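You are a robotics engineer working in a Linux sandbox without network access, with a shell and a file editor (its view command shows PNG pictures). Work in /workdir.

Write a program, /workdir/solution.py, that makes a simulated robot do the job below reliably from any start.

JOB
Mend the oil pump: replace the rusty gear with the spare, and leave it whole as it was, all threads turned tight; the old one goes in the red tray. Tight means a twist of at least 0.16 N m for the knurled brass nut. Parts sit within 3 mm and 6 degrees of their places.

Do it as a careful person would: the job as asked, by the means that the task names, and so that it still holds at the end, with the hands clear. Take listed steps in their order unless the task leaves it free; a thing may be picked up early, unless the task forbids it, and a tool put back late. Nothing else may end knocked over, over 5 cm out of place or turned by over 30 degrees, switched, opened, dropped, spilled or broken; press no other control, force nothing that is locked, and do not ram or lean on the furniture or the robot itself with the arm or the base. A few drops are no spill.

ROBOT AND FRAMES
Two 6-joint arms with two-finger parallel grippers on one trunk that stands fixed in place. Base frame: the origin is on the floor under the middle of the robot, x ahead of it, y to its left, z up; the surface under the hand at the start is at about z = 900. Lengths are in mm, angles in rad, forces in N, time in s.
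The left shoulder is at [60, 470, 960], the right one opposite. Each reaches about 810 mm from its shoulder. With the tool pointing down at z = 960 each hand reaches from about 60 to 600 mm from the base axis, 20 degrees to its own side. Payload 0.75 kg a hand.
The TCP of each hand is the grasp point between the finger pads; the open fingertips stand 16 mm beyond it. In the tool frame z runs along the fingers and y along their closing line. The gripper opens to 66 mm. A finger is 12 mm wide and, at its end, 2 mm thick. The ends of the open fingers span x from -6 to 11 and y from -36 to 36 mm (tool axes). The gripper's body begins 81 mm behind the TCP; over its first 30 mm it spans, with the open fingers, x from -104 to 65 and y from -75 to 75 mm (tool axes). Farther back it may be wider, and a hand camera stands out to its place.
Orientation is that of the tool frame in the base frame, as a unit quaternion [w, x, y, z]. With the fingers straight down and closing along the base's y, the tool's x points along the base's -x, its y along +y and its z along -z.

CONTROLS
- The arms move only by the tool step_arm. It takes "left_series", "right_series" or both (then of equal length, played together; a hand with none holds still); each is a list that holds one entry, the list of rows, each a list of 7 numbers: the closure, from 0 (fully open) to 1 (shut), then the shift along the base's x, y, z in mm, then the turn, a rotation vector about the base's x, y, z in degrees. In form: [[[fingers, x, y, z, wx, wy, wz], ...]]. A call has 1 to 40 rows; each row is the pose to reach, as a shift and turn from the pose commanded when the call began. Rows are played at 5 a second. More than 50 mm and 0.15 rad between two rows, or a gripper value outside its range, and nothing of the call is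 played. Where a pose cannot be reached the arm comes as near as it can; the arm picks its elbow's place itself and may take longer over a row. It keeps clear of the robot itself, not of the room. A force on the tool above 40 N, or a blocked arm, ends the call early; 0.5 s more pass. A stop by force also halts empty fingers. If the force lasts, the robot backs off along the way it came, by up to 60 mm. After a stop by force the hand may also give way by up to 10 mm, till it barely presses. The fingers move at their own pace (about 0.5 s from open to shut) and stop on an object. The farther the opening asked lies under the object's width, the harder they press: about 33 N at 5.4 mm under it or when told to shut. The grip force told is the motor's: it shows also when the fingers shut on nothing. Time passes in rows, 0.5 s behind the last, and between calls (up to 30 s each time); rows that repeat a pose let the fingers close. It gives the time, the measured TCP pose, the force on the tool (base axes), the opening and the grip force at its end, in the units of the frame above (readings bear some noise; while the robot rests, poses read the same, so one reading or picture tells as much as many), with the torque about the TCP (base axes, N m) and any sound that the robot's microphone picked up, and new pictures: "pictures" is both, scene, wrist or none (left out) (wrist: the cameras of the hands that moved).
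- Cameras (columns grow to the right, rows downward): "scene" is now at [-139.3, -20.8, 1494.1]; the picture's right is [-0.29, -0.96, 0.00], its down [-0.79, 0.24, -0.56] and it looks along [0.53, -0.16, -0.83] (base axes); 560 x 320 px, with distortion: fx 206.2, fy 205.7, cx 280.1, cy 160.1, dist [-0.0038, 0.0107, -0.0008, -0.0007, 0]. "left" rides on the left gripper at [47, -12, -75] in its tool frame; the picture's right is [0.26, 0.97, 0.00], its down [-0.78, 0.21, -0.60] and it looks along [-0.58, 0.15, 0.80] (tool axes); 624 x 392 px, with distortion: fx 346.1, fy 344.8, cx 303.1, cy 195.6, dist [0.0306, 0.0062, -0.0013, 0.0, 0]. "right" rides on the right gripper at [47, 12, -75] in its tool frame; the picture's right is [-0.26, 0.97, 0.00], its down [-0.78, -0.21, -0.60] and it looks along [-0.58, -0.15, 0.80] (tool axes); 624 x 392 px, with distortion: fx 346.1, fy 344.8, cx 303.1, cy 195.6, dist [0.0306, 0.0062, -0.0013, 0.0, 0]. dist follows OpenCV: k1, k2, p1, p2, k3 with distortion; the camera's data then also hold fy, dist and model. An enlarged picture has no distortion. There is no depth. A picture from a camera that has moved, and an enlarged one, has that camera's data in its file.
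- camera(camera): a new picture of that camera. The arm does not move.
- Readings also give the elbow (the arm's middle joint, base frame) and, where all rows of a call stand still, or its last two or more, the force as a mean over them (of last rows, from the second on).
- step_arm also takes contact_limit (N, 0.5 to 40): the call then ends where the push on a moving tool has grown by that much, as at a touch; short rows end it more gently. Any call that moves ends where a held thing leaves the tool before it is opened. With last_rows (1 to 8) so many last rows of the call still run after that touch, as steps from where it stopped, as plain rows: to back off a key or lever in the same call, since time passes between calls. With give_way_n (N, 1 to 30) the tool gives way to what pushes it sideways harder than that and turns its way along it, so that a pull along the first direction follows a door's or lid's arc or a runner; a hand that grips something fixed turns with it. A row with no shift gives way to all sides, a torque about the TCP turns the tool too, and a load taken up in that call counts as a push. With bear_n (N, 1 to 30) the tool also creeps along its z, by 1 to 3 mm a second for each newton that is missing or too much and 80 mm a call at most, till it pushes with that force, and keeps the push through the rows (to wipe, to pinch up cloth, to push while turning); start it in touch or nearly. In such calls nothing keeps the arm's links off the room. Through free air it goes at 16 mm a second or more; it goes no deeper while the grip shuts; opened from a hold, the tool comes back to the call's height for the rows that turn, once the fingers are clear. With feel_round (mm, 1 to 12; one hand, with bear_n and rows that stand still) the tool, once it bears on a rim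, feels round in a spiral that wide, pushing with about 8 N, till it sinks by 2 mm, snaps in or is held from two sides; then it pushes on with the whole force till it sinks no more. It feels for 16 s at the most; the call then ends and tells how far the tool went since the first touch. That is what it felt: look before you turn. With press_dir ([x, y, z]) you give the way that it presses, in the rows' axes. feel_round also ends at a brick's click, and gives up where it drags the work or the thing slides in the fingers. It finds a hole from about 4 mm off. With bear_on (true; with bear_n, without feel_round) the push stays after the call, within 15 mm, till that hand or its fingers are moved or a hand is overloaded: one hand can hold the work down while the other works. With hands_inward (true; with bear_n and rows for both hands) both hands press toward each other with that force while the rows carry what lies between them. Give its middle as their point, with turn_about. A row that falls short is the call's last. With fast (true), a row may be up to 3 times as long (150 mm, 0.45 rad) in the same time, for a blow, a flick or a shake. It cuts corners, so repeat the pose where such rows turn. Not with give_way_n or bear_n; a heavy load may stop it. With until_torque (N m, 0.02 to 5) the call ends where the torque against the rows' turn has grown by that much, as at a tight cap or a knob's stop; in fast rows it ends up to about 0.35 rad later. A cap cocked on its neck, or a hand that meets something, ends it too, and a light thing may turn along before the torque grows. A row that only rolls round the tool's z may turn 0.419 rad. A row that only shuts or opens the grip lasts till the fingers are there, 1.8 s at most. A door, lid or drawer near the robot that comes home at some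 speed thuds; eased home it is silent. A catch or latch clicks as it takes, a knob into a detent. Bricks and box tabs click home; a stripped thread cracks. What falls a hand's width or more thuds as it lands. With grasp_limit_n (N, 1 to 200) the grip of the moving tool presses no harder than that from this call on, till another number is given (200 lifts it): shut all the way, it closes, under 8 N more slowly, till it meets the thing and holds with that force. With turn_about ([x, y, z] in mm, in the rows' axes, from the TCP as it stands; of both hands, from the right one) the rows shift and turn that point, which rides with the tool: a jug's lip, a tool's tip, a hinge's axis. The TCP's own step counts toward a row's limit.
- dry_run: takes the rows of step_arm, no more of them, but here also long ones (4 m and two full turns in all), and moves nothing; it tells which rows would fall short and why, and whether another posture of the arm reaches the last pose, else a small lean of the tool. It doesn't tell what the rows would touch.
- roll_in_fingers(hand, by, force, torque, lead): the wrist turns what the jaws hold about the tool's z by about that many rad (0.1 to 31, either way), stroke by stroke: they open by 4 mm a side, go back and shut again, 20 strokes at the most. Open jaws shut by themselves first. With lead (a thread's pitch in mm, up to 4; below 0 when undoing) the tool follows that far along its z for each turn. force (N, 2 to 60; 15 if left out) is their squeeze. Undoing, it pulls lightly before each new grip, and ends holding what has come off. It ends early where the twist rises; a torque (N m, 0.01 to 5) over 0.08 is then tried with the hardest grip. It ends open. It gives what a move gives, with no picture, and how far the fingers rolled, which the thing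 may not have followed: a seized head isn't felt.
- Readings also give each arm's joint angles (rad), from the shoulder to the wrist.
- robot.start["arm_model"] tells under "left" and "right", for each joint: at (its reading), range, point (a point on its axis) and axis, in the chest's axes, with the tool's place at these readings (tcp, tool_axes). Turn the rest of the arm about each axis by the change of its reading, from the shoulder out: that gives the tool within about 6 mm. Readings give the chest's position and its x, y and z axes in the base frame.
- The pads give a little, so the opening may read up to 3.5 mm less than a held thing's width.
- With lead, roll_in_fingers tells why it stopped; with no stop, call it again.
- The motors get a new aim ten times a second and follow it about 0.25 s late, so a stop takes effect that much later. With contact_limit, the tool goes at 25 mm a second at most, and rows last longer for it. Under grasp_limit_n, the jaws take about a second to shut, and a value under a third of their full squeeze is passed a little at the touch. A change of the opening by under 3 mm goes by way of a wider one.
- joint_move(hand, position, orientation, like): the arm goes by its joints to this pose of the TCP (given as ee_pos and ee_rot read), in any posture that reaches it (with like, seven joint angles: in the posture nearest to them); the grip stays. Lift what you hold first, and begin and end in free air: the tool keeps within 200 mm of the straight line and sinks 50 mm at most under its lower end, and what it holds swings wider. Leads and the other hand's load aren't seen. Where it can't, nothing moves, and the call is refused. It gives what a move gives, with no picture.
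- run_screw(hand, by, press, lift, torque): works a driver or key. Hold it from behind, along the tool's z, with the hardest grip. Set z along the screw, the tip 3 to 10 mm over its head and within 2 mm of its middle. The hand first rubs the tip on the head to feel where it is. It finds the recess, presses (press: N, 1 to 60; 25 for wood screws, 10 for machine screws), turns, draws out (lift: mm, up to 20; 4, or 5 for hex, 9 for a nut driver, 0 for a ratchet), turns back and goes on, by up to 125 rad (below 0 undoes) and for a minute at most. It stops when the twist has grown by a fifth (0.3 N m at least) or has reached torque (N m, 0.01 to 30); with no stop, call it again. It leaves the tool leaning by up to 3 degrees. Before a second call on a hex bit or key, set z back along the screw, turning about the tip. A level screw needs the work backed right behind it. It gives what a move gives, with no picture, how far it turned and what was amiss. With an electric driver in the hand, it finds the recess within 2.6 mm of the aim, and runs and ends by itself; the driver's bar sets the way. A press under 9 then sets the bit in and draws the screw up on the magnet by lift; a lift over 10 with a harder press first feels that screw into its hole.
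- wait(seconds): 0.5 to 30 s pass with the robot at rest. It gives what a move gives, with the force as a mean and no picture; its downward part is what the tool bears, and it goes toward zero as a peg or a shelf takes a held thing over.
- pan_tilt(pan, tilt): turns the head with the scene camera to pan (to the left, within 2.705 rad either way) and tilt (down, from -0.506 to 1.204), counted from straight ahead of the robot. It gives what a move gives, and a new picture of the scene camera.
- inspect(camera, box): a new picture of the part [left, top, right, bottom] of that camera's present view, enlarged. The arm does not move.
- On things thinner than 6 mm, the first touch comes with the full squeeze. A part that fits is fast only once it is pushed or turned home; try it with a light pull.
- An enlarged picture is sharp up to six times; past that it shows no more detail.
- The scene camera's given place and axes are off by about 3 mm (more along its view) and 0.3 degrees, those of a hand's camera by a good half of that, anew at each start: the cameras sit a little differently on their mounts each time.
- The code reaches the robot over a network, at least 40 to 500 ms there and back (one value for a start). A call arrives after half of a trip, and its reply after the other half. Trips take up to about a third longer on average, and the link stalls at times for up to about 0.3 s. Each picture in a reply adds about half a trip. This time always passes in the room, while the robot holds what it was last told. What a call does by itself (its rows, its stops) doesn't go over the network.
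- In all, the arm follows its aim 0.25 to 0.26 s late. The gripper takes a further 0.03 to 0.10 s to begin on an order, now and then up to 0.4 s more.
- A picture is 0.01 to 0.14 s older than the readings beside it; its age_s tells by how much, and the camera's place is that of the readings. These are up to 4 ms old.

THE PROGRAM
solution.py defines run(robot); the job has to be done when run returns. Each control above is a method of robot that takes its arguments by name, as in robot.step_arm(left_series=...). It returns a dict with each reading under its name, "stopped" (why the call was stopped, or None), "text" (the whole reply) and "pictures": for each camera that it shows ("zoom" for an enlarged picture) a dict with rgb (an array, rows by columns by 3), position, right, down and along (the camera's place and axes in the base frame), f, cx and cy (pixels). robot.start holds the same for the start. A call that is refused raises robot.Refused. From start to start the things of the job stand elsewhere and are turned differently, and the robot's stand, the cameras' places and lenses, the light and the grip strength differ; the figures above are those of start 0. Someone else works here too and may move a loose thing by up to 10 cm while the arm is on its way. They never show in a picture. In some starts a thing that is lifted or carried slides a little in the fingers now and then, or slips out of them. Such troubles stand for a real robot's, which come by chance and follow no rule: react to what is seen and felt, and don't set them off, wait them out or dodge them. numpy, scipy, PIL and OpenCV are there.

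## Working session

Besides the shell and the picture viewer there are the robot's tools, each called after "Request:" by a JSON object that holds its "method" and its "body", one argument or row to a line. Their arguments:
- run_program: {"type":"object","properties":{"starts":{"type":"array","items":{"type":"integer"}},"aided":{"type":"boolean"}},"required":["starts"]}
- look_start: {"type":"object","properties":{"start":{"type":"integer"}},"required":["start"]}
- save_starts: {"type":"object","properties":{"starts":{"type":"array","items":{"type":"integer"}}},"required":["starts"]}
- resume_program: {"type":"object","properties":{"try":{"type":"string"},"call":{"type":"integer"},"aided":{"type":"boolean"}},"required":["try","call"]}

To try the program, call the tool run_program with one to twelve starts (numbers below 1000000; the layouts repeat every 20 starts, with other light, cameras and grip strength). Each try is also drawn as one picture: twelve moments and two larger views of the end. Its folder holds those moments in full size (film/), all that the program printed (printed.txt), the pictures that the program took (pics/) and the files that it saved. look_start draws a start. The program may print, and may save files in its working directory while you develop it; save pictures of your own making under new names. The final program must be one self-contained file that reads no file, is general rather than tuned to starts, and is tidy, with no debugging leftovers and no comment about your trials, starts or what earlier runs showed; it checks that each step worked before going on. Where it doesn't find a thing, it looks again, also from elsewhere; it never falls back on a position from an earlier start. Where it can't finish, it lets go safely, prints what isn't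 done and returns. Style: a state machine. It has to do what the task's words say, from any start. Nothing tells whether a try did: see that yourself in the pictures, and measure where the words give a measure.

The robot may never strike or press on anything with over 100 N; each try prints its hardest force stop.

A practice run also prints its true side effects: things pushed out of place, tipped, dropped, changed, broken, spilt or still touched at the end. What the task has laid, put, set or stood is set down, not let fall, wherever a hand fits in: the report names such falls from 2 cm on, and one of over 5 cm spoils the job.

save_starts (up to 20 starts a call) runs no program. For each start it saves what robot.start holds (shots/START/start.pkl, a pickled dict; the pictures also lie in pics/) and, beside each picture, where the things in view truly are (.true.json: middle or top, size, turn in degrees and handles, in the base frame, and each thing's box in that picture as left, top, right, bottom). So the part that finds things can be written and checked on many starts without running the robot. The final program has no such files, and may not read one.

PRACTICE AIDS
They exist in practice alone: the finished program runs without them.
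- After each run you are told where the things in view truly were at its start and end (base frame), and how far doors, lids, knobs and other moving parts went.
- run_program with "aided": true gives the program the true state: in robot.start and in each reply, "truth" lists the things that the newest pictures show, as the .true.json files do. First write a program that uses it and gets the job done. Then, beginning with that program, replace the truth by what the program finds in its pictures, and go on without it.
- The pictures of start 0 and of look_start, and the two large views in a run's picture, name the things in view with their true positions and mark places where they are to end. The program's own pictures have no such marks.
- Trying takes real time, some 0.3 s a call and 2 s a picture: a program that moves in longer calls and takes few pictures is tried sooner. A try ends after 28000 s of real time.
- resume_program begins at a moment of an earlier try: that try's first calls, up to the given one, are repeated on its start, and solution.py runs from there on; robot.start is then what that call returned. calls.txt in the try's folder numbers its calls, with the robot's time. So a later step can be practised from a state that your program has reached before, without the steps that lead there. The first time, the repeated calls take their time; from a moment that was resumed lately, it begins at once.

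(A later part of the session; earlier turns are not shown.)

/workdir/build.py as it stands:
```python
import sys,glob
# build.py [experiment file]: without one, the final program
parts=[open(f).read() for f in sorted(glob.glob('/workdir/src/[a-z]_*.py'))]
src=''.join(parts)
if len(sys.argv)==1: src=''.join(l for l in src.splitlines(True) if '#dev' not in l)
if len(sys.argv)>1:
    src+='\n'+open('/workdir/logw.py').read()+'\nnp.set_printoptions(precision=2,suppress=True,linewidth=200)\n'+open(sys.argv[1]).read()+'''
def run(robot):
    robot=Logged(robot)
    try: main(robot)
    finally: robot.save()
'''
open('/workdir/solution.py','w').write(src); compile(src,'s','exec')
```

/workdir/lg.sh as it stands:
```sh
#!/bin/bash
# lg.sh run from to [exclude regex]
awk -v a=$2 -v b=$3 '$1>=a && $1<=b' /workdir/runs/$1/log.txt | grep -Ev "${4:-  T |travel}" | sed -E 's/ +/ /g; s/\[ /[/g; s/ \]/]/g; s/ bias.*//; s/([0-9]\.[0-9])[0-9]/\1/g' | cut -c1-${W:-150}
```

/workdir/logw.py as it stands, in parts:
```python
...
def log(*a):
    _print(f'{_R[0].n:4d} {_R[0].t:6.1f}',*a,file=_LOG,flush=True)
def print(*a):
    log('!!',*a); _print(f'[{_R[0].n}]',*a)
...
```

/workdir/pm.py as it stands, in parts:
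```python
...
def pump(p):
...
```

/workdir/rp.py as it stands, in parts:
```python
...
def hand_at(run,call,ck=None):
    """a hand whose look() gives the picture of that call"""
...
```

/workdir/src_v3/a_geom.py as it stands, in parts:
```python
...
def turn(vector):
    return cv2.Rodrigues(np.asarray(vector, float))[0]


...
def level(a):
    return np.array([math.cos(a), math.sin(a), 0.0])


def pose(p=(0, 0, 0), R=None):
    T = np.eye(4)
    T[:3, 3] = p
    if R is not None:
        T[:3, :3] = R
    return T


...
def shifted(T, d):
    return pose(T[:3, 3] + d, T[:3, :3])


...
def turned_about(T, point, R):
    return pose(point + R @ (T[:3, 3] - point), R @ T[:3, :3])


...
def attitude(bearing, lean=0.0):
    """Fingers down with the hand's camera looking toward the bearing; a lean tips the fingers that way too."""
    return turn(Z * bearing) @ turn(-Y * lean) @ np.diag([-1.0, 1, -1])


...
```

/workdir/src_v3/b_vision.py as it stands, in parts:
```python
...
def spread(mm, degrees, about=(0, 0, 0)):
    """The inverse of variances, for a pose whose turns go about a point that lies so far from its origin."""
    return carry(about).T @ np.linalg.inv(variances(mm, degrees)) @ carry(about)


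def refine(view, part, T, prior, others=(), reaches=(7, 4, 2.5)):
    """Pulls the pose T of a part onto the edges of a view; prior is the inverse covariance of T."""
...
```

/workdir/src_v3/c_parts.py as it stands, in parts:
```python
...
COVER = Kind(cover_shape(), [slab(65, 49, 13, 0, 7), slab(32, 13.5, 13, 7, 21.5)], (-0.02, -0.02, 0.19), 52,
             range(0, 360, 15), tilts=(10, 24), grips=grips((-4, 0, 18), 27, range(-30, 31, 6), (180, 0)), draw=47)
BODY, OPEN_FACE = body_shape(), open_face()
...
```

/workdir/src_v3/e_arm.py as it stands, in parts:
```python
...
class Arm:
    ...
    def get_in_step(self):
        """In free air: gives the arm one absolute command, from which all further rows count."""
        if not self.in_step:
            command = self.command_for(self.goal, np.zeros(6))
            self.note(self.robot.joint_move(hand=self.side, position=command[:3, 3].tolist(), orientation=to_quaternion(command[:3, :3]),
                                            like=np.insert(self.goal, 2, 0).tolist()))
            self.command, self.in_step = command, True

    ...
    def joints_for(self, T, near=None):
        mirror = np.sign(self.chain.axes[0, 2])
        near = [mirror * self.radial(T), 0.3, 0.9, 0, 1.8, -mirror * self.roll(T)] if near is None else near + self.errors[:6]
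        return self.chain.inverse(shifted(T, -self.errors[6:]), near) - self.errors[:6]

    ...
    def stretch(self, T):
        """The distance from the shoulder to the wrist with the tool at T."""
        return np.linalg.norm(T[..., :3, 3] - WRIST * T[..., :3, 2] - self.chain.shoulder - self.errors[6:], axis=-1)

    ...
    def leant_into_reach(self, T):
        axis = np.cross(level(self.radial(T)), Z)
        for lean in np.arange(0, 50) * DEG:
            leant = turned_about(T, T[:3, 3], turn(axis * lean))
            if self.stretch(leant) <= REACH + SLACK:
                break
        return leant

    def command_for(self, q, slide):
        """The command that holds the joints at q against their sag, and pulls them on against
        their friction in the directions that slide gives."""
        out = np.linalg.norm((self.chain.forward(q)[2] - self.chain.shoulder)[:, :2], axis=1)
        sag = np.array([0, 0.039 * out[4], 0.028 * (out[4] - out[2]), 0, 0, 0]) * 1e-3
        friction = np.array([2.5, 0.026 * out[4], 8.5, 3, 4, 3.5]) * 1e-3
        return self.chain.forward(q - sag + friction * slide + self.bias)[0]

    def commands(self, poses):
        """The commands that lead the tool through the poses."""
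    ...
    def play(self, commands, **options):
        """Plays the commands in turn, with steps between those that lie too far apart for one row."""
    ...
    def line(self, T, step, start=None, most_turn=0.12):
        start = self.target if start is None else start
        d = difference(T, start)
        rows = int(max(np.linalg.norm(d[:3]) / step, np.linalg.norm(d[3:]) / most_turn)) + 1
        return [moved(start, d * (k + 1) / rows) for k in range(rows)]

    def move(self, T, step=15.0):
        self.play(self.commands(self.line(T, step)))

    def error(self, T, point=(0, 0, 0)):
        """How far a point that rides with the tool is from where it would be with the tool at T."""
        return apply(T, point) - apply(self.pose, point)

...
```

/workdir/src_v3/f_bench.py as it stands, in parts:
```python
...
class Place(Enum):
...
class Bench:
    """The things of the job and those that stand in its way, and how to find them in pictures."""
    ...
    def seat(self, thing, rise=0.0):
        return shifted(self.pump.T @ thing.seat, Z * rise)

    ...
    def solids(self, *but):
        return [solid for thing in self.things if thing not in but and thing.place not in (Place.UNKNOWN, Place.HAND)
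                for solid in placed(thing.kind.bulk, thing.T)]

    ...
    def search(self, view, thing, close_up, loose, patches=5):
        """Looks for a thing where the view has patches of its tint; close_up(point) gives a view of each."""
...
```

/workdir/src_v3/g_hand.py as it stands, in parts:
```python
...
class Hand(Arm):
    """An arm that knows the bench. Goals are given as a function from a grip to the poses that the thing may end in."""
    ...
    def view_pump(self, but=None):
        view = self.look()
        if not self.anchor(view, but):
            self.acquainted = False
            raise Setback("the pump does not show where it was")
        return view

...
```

```bash
cd /workdir && cat > ex/set.py <<'E'
def main(robot):
    h=Hand(robot,'right',Bench(robot)); h.get_in_step(); rng=np.random.default_rng(1); out=[]
    def shake(T,sizes,hold,signs,above=5.0):
        cs=h.commands(h.line(shifted(T,Z*above),12.0))
        for k,size in enumerate([*sizes,0]):
            h.goal=h.joints_for(shifted(T,Z*above*max(0,1-k*hold/4)),h.goal)
            cs+=[h.command_for(h.goal,np.array(signs)*size*(-1)**k)]*(hold if size else 1)
        h.slide=np.zeros(6); h.play(cs)
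    def creep(T,n,g):
        for _ in range(n):
            m=h.error(T)
            if abs(m[2])>1.2: h.play(h.commands([shifted(h.target,Z*np.clip(g*m[2],-3,3))]))
            E.append(h.error(T))
    for rep in range(7):
        st=[585,570,592,580,520,590,470][rep]; a=rng.uniform(.6,.9); R=attitude(a+rng.uniform(-1,1)*(st>550)*.6,.4*(st>550))
        T=pose(h.chain.shoulder+level(a)*500+Z*70,R)
        for _ in range(8): T=shifted(T,level(a)*(st-h.stretch(T)))
        for name in ('old','slow','mono','slow2'):
            h.bias=np.zeros(6); P=turned_about(shifted(T,-level(a)*15+Z*rng.choice([0,0,14])),T[:3,3],turn(Z*rng.choice([-.7,.7])))
            h.move(h.leant_into_reach(P),30); E=[]
            if name=='mono':
                h.play(h.commands(h.line(shifted(T,Z*8),12)+h.line(T,2.1,shifted(T,Z*8)))); E.append(h.error(T)); creep(T,3,.8)
            else:
                for k in range(2):
                    if name=='old': shake(T,np.linspace(1.8,.5,8),1,[1.5,1.2,-1.25,2,1.7,1.7])
                    elif name=='slow': shake(T,np.linspace(1.6,.6,6),2,[1.5,1.2,-1.25,2,1.7,1.7])
                    else: shake(T,np.linspace(1.6,.6,6),2,[1.5,1.2,0,2,1.7,1.7])
                    E.append(h.error(T))
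                    if k==0: h.bias=np.clip(h.bias+.6*(h.goal-h.q),-.03,.03)
                creep(T,2,.5)
            out.append((name,st,np.array(E))); log(name,st,np.array(E).ravel())
    _pk.dump(out,open('set.pkl','wb')); h.move(h.home,30)
E
python build.py ex/set.py
```

```text
(no output)
```

Request:
{"method": "run_program", "body": {
  "starts": [11,18,19,0],
  "aided": true
}}

```text
start 11: the program ran to its end; ended at 287 s after 118 calls; force stops 0; side effects: none; picture: runs/017_start11/film.png
truly, at the start (base frame, mm): oil pump body middle [443.0, -92.0, 932.0], turned -81.0 degrees; splined driving gear middle [440.0, -75.0, 952.0], turned -81.0 degrees; spare middle [290.0, -131.0, 924.0], turned -157.0 degrees; pump cover middle [443.0, -92.0, 957.0], turned -81.0 degrees; knurled brass nut middle [399.0, -47.0, 962.0], turned -81.0 degrees; knurled brass nut middle [470.0, -35.0, 962.0], turned -81.0 degrees; knurled brass nut middle [415.0, -149.0, 962.0], turned -81.0 degrees; knurled brass nut middle [486.0, -138.0, 962.0], turned -81.0 degrees; red tray top [586.0, 160.0, 904.0], turned -62.0 degrees; inspection cover middle [400.0, 460.0, 904.0], turned -90.0 degrees; pliers handle middle [541.0, -63.0, 906.0], turned to -0.0 degrees (shut 0.0, open 14.0); spare part block middle [414.0, 129.0, 909.0], turned -98.0 degrees; soak pan middle [615.0, 385.0, 925.0], turned -90.0 degrees; gauge lifter middle [680.0, 541.0, 1011.0], slid to -0.0 (shut 0.0, open 20.0); circlip pliers middle [571.0, -81.0, 905.0], turned -90.0 degrees; leaflet middle [543.0, -439.0, 1033.0], turned -89.0 degrees
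truly, at the end (base frame, mm): oil pump body middle [443.0, -92.0, 932.0], turned -81.0 degrees; splined driving gear middle [440.0, -75.0, 952.0], turned -81.0 degrees; spare middle [290.0, -131.0, 924.0], turned -157.0 degrees; pump cover middle [443.0, -92.0, 957.0], turned -81.0 degrees; knurled brass nut middle [399.0, -47.0, 962.0], turned -81.0 degrees; knurled brass nut middle [470.0, -35.0, 962.0], turned -81.0 degrees; knurled brass nut middle [415.0, -149.0, 962.0], turned -81.0 degrees; knurled brass nut middle [486.0, -138.0, 962.0], turned -81.0 degrees; red tray top [586.0, 160.0, 904.0], turned -62.0 degrees; inspection cover middle [400.0, 460.0, 904.0], turned -90.0 degrees; leaflet middle [543.0, -439.0, 1033.0], turned -89.0 degrees; soak pan middle [615.0, 385.0, 925.0], turned -90.0 degrees; gauge lifter middle [680.0, 541.0, 1011.0], slid to -0.0 (shut 0.0, open 20.0); spare part block middle [414.0, 129.0, 909.0], turned -98.0 degrees
truly, parts that move: pliers handle turns from 0 (shut) to 14 (open) degrees: -0 at the start, -0 to -0 on the way, -0 at the end; gauge lifter slides from 0 (shut) to 20 (open) mm: -0 at the start, -0 to -0 on the way, -0 at the end

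start 18: the program ran to its end; ended at 271 s after 116 calls; force stops 0; side effects: none; picture: runs/017_start18/film.png
truly, at the start (base frame, mm): oil pump body middle [446.0, -97.0, 932.0], turned -82.0 degrees; splined driving gear middle [444.0, -79.0, 952.0], turned -82.0 degrees; spare middle [435.0, 209.0, 924.0], turned 111.0 degrees; pump cover middle [446.0, -97.0, 957.0], turned -82.0 degrees; knurled brass nut middle [403.0, -50.0, 962.0], turned -82.0 degrees; knurled brass nut middle [475.0, -40.0, 962.0], turned -82.0 degrees; knurled brass nut middle [418.0, -153.0, 962.0], turned -82.0 degrees; knurled brass nut middle [489.0, -143.0, 962.0], turned -82.0 degrees; red tray top [572.0, 161.0, 904.0], turned -81.0 degrees; spare part block middle [357.0, 93.0, 909.0], turned -93.0 degrees; pliers handle middle [541.0, -62.0, 906.0], turned to -0.0 degrees (shut 0.0, open 14.0); circlip pliers middle [571.0, -81.0, 905.0], turned -90.0 degrees; red tray middle [572.0, 161.0, 915.0], turned -81.0 degrees; neutral switch middle [639.0, -146.0, 910.0], turned -135.0 degrees; breather middle [642.0, -167.0, 907.0], turned 37.0 degrees; washer middle [640.0, -188.0, 901.0], turned -90.0 degrees
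truly, at the end (base frame, mm): oil pump body middle [446.0, -97.0, 932.0], turned -82.0 degrees; splined driving gear middle [444.0, -79.0, 952.0], turned -82.0 degrees; spare middle [435.0, 209.0, 924.0], turned 111.0 degrees; pump cover middle [446.0, -97.0, 957.0], turned -82.0 degrees; knurled brass nut middle [403.0, -50.0, 962.0], turned -82.0 degrees; knurled brass nut middle [475.0, -40.0, 962.0], turned -82.0 degrees; knurled brass nut middle [418.0, -153.0, 962.0], turned -82.0 degrees; knurled brass nut middle [489.0, -143.0, 962.0], turned -82.0 degrees; red tray top [572.0, 161.0, 904.0], turned -81.0 degrees; spare part block middle [357.0, 93.0, 909.0], turned -93.0 degrees; leaflet middle [573.0, -472.0, 1033.0], turned -90.0 degrees; pliers handle middle [541.0, -62.0, 906.0], turned to -0.0 degrees (shut 0.0, open 14.0); red tray middle [572.0, 161.0, 915.0], turned -81.0 degrees; circlip pliers middle [571.0, -81.0, 905.0], turned -90.0 degrees
truly, parts that move: pliers handle turns from 0 (shut) to 14 (open) degrees: -0 at the start, -0 to -0 on the way, -0 at the end

start 19: the program ran to its end; ended at 293 s after 103 calls; force stops 0; side effects: none; picture: runs/017_start19/film.png
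truly, at the start (base frame, mm): oil pump body middle [445.0, -127.0, 932.0], turned -81.0 degrees; splined driving gear middle [442.0, -109.0, 952.0], turned -81.0 degrees; spare middle [368.0, 40.0, 922.0], turned 129.0 degrees; pump cover middle [445.0, -127.0, 957.0], turned -81.0 degrees; knurled brass nut middle [400.0, -81.0, 962.0], turned -81.0 degrees; knurled brass nut middle [471.0, -70.0, 962.0], turned -81.0 degrees; knurled brass nut middle [418.0, -184.0, 962.0], turned -81.0 degrees; knurled brass nut middle [489.0, -172.0, 962.0], turned -81.0 degrees; red tray top [625.0, 149.0, 904.0], turned -111.0 degrees; spare part block middle [438.0, 84.0, 909.0], turned -84.0 degrees; pliers handle middle [591.0, -63.0, 906.0], turned to -0.0 degrees (shut 0.0, open 14.0); steel tongs middle [465.0, -936.0, 908.0], turned -90.0 degrees; red tray middle [625.0, 149.0, 915.0], turned -111.0 degrees; circlip pliers middle [621.0, -81.0, 905.0], turned -90.0 degrees; leaflet middle [593.0, -459.0, 1033.0], turned -91.0 degrees
truly, at the end (base frame, mm): oil pump body middle [445.0, -127.0, 932.0], turned -81.0 degrees; splined driving gear middle [442.0, -109.0, 952.0], turned -81.0 degrees; spare middle [368.0, 40.0, 922.0], turned 129.0 degrees; pump cover middle [445.0, -127.0, 957.0], turned -81.0 degrees; knurled brass nut middle [400.0, -81.0, 962.0], turned -81.0 degrees; knurled brass nut middle [471.0, -70.0, 962.0], turned -81.0 degrees; knurled brass nut middle [418.0, -184.0, 962.0], turned -81.0 degrees; knurled brass nut middle [489.0, -172.0, 962.0], turned -81.0 degrees; red tray top [625.0, 149.0, 904.0], turned -111.0 degrees; spare part block middle [438.0, 84.0, 909.0], turned -84.0 degrees; leaflet middle [593.0, -459.0, 1033.0],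 turned -91.0 degrees; pliers handle middle [591.0, -63.0, 906.0], turned to -0.0 degrees (shut 0.0, open 14.0); red tray middle [625.0, 149.0, 915.0], turned -111.0 degrees; circlip pliers middle [621.0, -81.0, 905.0], turned -90.0 degrees
truly, parts that move: pliers handle turns from 0 (shut) to 14 (open) degrees: -0 at the start, -0 to -0 on the way, -0 at the end

start 0: the program ran to its end; ended at 279 s after 106 calls; force stops 0; side effects: none; picture: runs/017_start0/film.png
truly, at the start (base frame, mm): oil pump body middle [429.0, -100.0, 932.0], turned -73.0 degrees; splined driving gear middle [424.0, -83.0, 952.0], turned -73.0 degrees; spare middle [369.0, 211.0, 924.0], turned 132.0 degrees; pump cover middle [429.0, -100.0, 957.0], turned -73.0 degrees; knurled brass nut middle [379.0, -61.0, 962.0], turned -73.0 degrees; knurled brass nut middle [448.0, -40.0, 962.0], turned -73.0 degrees; knurled brass nut middle [410.0, -160.0, 962.0], turned -73.0 degrees; knurled brass nut middle [479.0, -139.0, 962.0], turned -73.0 degrees; red tray top [579.0, 141.0, 904.0], turned -94.0 degrees; spare part block middle [367.0, 99.0, 909.0], turned -97.0 degrees; pliers handle middle [541.0, -62.0, 906.0], turned to -0.0 degrees (shut 0.0, open 14.0); red tray middle [579.0, 141.0, 915.0], turned -94.0 degrees; circlip pliers middle [571.0, -81.0, 905.0], turned -90.0 degrees; neutral switch middle [639.0, -146.0, 910.0], turned -135.0 degrees; inspection cover middle [400.0, 460.0, 904.0], turned -90.0 degrees; breather middle [642.0, -167.0, 907.0], turned 37.0 degrees
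truly, at the end (base frame, mm): oil pump body middle [429.0, -100.0, 932.0], turned -73.0 degrees; splined driving gear middle [424.0, -83.0, 952.0], turned -73.0 degrees; spare middle [369.0, 211.0, 924.0], turned 132.0 degrees; pump cover middle [429.0, -100.0, 957.0], turned -73.0 degrees; knurled brass nut middle [379.0, -61.0, 962.0], turned -73.0 degrees; knurled brass nut middle [448.0, -40.0, 962.0], turned -73.0 degrees; knurled brass nut middle [410.0, -160.0, 962.0], turned -73.0 degrees; knurled brass nut middle [479.0, -139.0, 962.0], turned -73.0 degrees; red tray top [579.0, 141.0, 904.0], turned -94.0 degrees; spare part block middle [367.0, 99.0, 909.0], turned -97.0 degrees; leaflet middle [566.0, -451.0, 1033.0], turned -89.0 degrees; red tray middle [579.0, 141.0, 915.0], turned -94.0 degrees; pliers handle middle [541.0, -62.0, 906.0], turned to -0.0 degrees (shut 0.0, open 14.0); circlip pliers middle [571.0, -81.0, 905.0], turned -90.0 degrees; inspection cover middle [400.0, 460.0, 904.0], turned -90.0 degrees
truly, parts that move: pliers handle turns from 0 (shut) to 14 (open) degrees: -0 at the start, -0 to -0 on the way, -0 at the end
```

```bash
cd /workdir && python - <<'E'
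import pickle,glob,numpy as np
np.set_printoptions(precision=1,suppress=True,linewidth=200)
A=[]
for f in sorted(glob.glob('runs/017_*/set.pkl')):
    o=pickle.load(open(f,'rb')); A+=o
    print(f[5:16],*[f"{n} {np.array([e[0,2] for m,s,e in o if m==n and s>550])}" for n in ('old','slow','slow2','mono')])
for far in (1,0):
  for n in ('old','slow','slow2','mono'):
    E=np.array([e for m,s,e in A if m==n and (s>550)==far]); print(far,n,'z rms',np.sqrt((E[:,:,2]**2).mean(0)),'max',np.abs(E[:,:,2]).max(0),'xy rms',np.sqrt((E[:,:,:2]**2).sum(2).mean(0)))
E
```

```text
017_start0/ old [6.1 4.7 8.2 5.5 6.4] slow [0.1 2.9 3.7 4.3 0.5] slow2 [ 0.5  3.8 -2.9  2.8  3.1] mono [-3.1 -5.5  4.2  1.  -3.5]
017_start11 old [7.1 3.5 3.2 4.2 3.5] slow [1.  7.7 3.4 1.9 1.4] slow2 [ 5.7  2.7  2.7 -1.1  4.6] mono [-3.6 -1.8 -6.   3.1 -2.1]
017_start18 old [5.4 5.7 5.7 6.8 7.7] slow [ 0.5  1.4  0.  -0.6  3.6] slow2 [2.  2.7 5.4 2.2 1.7] mono [ 1.8  2.1  2.   3.8 -3.1]
017_start19 old [9.4 4.6 4.2 4.7 6.5] slow [ 2.5  2.6 -0.4  2.2  0.4] slow2 [0.3 0.6 2.1 0.9 1.4] mono [-0.4 -6.6  0.3  2.9 -2.3]
1 old z rms [5.9 2.7 1.9 1.3] max [9.4 4.7 5.1 3.6] xy rms [1.1 0.9 0.7 0.7]
1 slow z rms [2.8 4.  2.1 2.3] max [7.7 7.7 4.2 5.8] xy rms [1.2 1.5 1.5 1.4]
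1 slow2 z rms [2.9 3.2 2.1 2.2] max [5.7 6.4 4.4 4.7] xy rms [1.3 1.6 1.5 1.4]
1 mono z rms [3.4 2.3 2.7 1.7] max [6.6 4.5 7.4 5. ] xy rms [1.3 1.2 1.2 1.2]
0 old z rms [1.6 1.1 0.7 0.4] max [2.5 2.2 1.6 0.7] xy rms [1.2 1.  0.9 0.9]
0 slow z rms [0.9 0.8 0.7 0.7] max [1.6 1.3 1.1 1.1] xy rms [0.9 1.2 1.2 1.2]
0 slow2 z rms [1.4 0.7 0.7 0.7] max [2.5 1.1 1.1 1.1] xy rms [1.4 1.  1.  1. ]
0 mono z rms [1.8 0.7 0.7 0.7] max [3.2 1.1 1.1 1.1] xy rms [1. 1. 1. 1.]
```

```bash
cd /workdir && W=130 ./lg.sh 016_start13 622 663 "  T " | grep "wriggle\|probe" | cut -d' ' -f2,4- | tr '\n' ';' ; grep -l wriggle runs/01[56]_*/log.txt | while read f; do echo; echo $f; grep -B1 -A1 "wriggle" $f | grep -v "probe" | sed -E 's/ +/ /g; s/\[ /[/g; s/([0-9]\.[0-9])[0-9]/\1/g' | awk '$1>700 || FILENAME!~/13/' | cut -d' ' -f2,4-10 | tail -8 | tr '\n' ';'; done; grep -h "nut rests" runs/01[56]_*/log.txt | awk '{print $NF}' | sort -n | tr '\n' ' '
```

```text
628 probe 986.5 gone 2.7 lag 0.8 push 2.2 [-0.5 0.0];629 probe 986.3 gone 0.2 lag 3.1 push 2.5 [-0.5 0.2];630 probe 984.3 gone 2.0 lag 3.5 push 4.5 [-0.7 0.0];631 probe 984.1 gone 0.2 lag 5.8 push 3.8 [-0.6 0.2];632 wriggle 0 [0.9 0.0 17.5] [-13.3 -15.5 -5.5];633 wriggle 1 [0.9 0.1 17.6] [-11.7 -14.5 -5.2];634 wriggle 2 [0.9 0.0 17.4] [-10.6 -14.3 -6.8];635 wriggle 3 [0.8 0.5 18.0] [-13.2 -15.3 -4.7];636 wriggle 4 [0.0 1.2 17.4] [-13.3 -16. -4.9];637 wriggle 5 [2.6 2.6 19.4] [-11. -12.5 -6.1];653 probe 989.7 gone -0.2 lag 3.6 push 1.0 [0.3 0.2];654 probe 987.7 gone 2.0 lag 4.1 push 3.0 [0.3 0.2];655 probe 985.1 gone 2.6 lag 3.9 push 2.7 [0.5 0.3];656 probe 983.0 gone 2.1 lag 4.3 push 3.7 [0.7 0.6];657 probe 983.0 gone -0.0 lag 6.8 push 3.5 [0.7 0.5];658 wriggle 0 [1.1 -0.2 17.1] [-11.4 -15. -5.8];659 wriggle 1 [1.1 -0.3 17.0] [-8.1 -9.8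 -5.];660 wriggle 2 [0.8 -0.3 16.5] [-12.5 -15.6 -7.3];661 wriggle 3 [0.5 -0.2 16.6] [-12.5 -16.3 -6.7];662 wriggle 4 [-0.2 0.4 16.6] [-13.2 -18. -7.];663 wriggle 5 [1.7 2.3 18.7] [-11. -12.5 -4.2];
runs/015_start0/log.txt
719 nut rests at 3.2;720 wriggle 0 [-1.1 -0.6 3.1] [-13.6 -9.8;721 wriggle 1 [0.1 0.9 -0.0] [-7.8 -4.5;--;888 nut rests at 2.9;889 wriggle 0 [-1.0 -0.1 2.8] [-12.9 -13.2;890 wriggle 1 [0.4 -0.5 -0.6] [-7. -5.4;
runs/015_start1/log.txt
735 nut rests at 3.4;736 wriggle 0 [0.5 -1.1 1.2] [-16.5 -16.;--;972 nut rests at 0.8;973 wriggle 0 [1.1 -0.0 -2.2] [-7. -5.1;
runs/015_start3/log.txt
488 nut rests at 0.5;489 wriggle 0 [0.9 0.2 0.4] [-5.6 -8.1;490 wriggle 1 [0.9 0.1 0.4] [-7.3 -9.5;491 wriggle 2 [0.9 0.1 0.3] [-8.2 -9.7;492 wriggle 3 [0.9 0.1 0.2] [-8.4 -10.8;493 first [-0.7 -0.1 -0.4] [-0.2 -1.7 -2.;
runs/015_start4/log.txt
599 nut rests at 1.2;600 wriggle 0 [0.5 0.2 -0.9] [-2.7 -2.5;
runs/016_start11/log.txt
950 nut rests at 1.6;951 wriggle 0 [0.3 -0.2 -1.1] [-7.4 -6.7;
runs/016_start13/log.txt
687 insert rests at 16.5;688 wriggle 0 [1.2 -0.2 16.3] [-11.9 -15.5;689 wriggle 1 [1.2 0.1 16.2] [-13.2 -16.3;690 wriggle 2 [1.2 -0.0 16.4] [-12.7 -16.3;691 wriggle 3 [1.1 -0.0 16.8] [-13.4 -17.8;692 wriggle 4 [-0.0 0.5 16.1] [-4.6 -4.;693 wriggle 5 [-0.0 0.7 16.6] [-15.1 -19.1;693 !! FIT_GEAR: the spare catches 17 mm;
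runs/016_start18/log.txt
758 nut rests at 4.0;759 wriggle 0 [1.2 -0.1 2.5] [-17.2 -12.9;760 wriggle 1 [4.3 -0.4 4.5] [-12. -10.1;761 wriggle 2 [4.7 -1.2 4.2] [-12.2 -9.6;762 wriggle 3 [4.3 0.3 4.8] [-12.8 -10.3;763 first [-0.0 0.7 -1.5] [-3.5 -4.4 -5.2];
runs/016_start19/log.txt
627 wriggle 1 [0.8 -0.1 0.2] [-14.7 -10.1;628 wriggle 2 [0.9 0.0 0.2] [-16.7 -11.8;629 wriggle 3 [0.9 -0. -0.0] [-18.1 -13.6;630 first [-0.9 -0.9 0.5 ] [-10.5 -7.7;--;782 nut rests at 3.1;783 wriggle 0 [-1.1 -1.0 3.0] [-12.1 -10.7;784 wriggle 1 [0.7 -0.8 -0.6] [-11.3 -10.4;
runs/016_start2/log.txt
590 nut rests at 1.8;591 wriggle 0 [1.0 -0.1 -1.2] [-8.3 -10.5;--;759 nut rests at 1.0;760 wriggle 0 [0.4 -0.1 0.3] [-7.8 -5.8;761 wriggle 1 [0.6 0.1 -0.1] [-7.3 -6.3;762 wriggle 2 [1.2 0.1 -0.9] [-8.2 -8.2;-2.2 -2.1 -2.1 -2.1 -2.0 -1.9 -1.7 -1.7 -1.7 -1.6 -1.6 -1.5 -1.4 -1.3 -1.3 -0.8 -0.6 -0.5 -0.4 -0.4 -0.4 -0.3 -0.2 -0.2 -0.2 -0.2 -0.1 -0.1 0.1 0.1 0.1 0.1 0.2 0.2 0.2 0.3 0.3 0.5 0.5 0.5 0.8 1.0 1.2 1.6 1.8 2.9 3.1 3.2 3.4 4.0 
```

```bash
cd /workdir && cat > st6.py <<'E'
import re,glob,sys,numpy as np
from collections import Counter
seqs=[]
for f in sorted(glob.glob(f'runs/{sys.argv[1]}_*/log.txt')):
    last=-9; prev=''
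    for l in open(f):
        m=re.search(r'probe (\S+) gone (\S+) lag (\S+) push (\S+)',l)
        if m:
            c=int(l.split()[0])
            if c!=last+1: seqs.append([f[5:-8],c,prev.split()[2],[]])
            seqs[-1][3].append([float(x) for x in m.groups()]); last=c
        prev=l if not m else prev
res=[];ends=[]
for f,c,w,s in seqs:
    s=np.array(s); up=w in('undo','first'); lag=s[:,2]; base=lag[0]-(2.4-s[0,1])
    run=0
    for k in range(len(s)):
        if s[k,1]<1.2: run+=2.4-s[k,1]
        else:
            if run: res.append((round(run/2.4),up,k==round(run/2.4)))
            run=0
    ends.append((up,round(run/2.4),s[-1,3]>11.2))
print('stalls that resumed (steps,up,at start)',sorted(Counter(res).items()))
print('ends (up,steps,byforce)',sorted(Counter(ends).items()))
E
python st6.py '01[56]' | sed 's/np.True_/T/g; s/np.False_/F/g; s/True/T/g; s/False/F/g'
```

```text
stalls that resumed (steps,up,at start) [((1, F, F), 68), ((1, F, T), 24), ((1, T, F), 23), ((1, T, T), 24), ((2, F, F), 11), ((2, F, T), 3), ((2, T, F), 2), ((2, T, T), 4)]
ends (up,steps,byforce) [((F, 0, T), 3), ((F, 1, F), 30), ((F, 1, T), 61), ((F, 2, F), 29), ((F, 2, T), 52), ((F, 3, F), 11), ((F, 3, T), 4), ((F, 4, F), 8), ((F, 4, T), 1), ((F, 5, F), 10), ((F, 5, T), 1), ((F, 6, F), 8), ((T, 0, F), 58), ((T, 0, T), 2), ((T, 1, F), 5), ((T, 1, T), 11), ((T, 2, T), 21), ((T, 3, F), 11), ((T, 3, T), 18), ((T, 4, F), 1)]
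```

```bash
cd /workdir && cat > t12.py <<'E'
from rp import *
import re
for f in sorted(glob.glob('runs/01[56]_*/log.txt')):
    run=f.split('/')[1]; o=run[2:]
    for l in open(f):
        if 'gauge cover' in l:
            c=int(l.split()[0]); job,h=hand_at(run,c); b=job.bench; b.cover.place=Place.UNKNOWN; h.load=None; h.acquainted=False
            try: v=h.view_pump(b.cover)
            except Setback: o+=' | noanchor'; continue
            others=b.solids(b.cover); T=b.seat(b.cover)
            f0=refine(v,COVER.shape,T,spread((0.6,0.6,3),(1,1,8)),others)
            f1=refine(v,COVER.shape[2:6],f0.T,spread(.2,.2),others,(2,)); f2=refine(v,OPEN_FACE[1:],b.pump.T,spread(.5,.3),others,(3,2))
            o+=f' | {c} all {f0.support:.0f} {f0.share:.2f} boss {f1.support:.0f} {f1.share:.2f} bore {f2.support:.0f} {f2.share:.2f}'
    print(o[:200])
E
python t12.py
```

```text
5_start0 | 605 all 161 0.75 boss 63 0.75 bore 5 0.07 | 1089 all 158 0.79 boss 55 0.74 bore 5 0.07
5_start1 | 680 all 159 0.82 boss 63 0.70 bore 4 0.04 | 1331 all 149 0.82 boss 60 0.74 bore 5 0.07
5_start3 | 829 all 152 0.83 boss 64 0.72 bore 6 0.08
5_start4 | 441 all 159 0.84 boss 64 0.73 bore 8 0.10 | 787 all 161 0.80 boss 64 0.77 bore 5 0.06
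5_start5
5_start6 | 669 all 187 0.84 boss 65 0.73 bore 10 0.10 | 1222 all 159 0.85 boss 63 0.72 bore 5 0.07 | 1226 all 173 0.87 boss 65 0.74 bore 6 0.06
6_start11 | 661 all 160 0.67 boss 64 0.75 bore 7 0.09 | 1292 all 158 0.77 boss 51 0.71 bore 5 0.09
6_start12 | 416 all 183 0.75 boss 59 0.68 bore 4 0.05 | 780 all 172 0.81 boss 55 0.69 bore 4 0.05
6_start13 | 763 all 178 0.83 boss 60 0.68 bore 6 0.08 | 1383 all 155 0.84 boss 59 0.72 bore 3 0.04
6_start14 | 492 all 190 0.86 boss 65 0.73 bore 8 0.08 | 781 all 162 0.86 boss 63 0.75 bore 6 0.08
6_start18 | 636 all 181 0.78 boss 69 0.78 bore 8 0.09 | 1183 all 152 0.73 boss 60 0.78 bore 5 0.07
6_start19 | 517 all 200 0.84 boss 66 0.76 bore 8 0.09 | 980 all 160 0.80 boss 58 0.77 bore 5 0.08
6_start2 | 563 all 153 0.83 boss 63 0.72 bore 6 0.08 | 1033 all 163 0.84 boss 53 0.71 bore 5 0.07
6_start7 | 654 all 52 0.46 boss 1 0.08 bore 25 0.55
6_start8 | 416 all 185 0.84 boss 65 0.72 bore 7 0.07 | 790 all 157 0.84 boss 61 0.73 bore 5 0.07
6_start9 | 379 all 71 0.60 boss 1 0.07 bore 34 0.83
```

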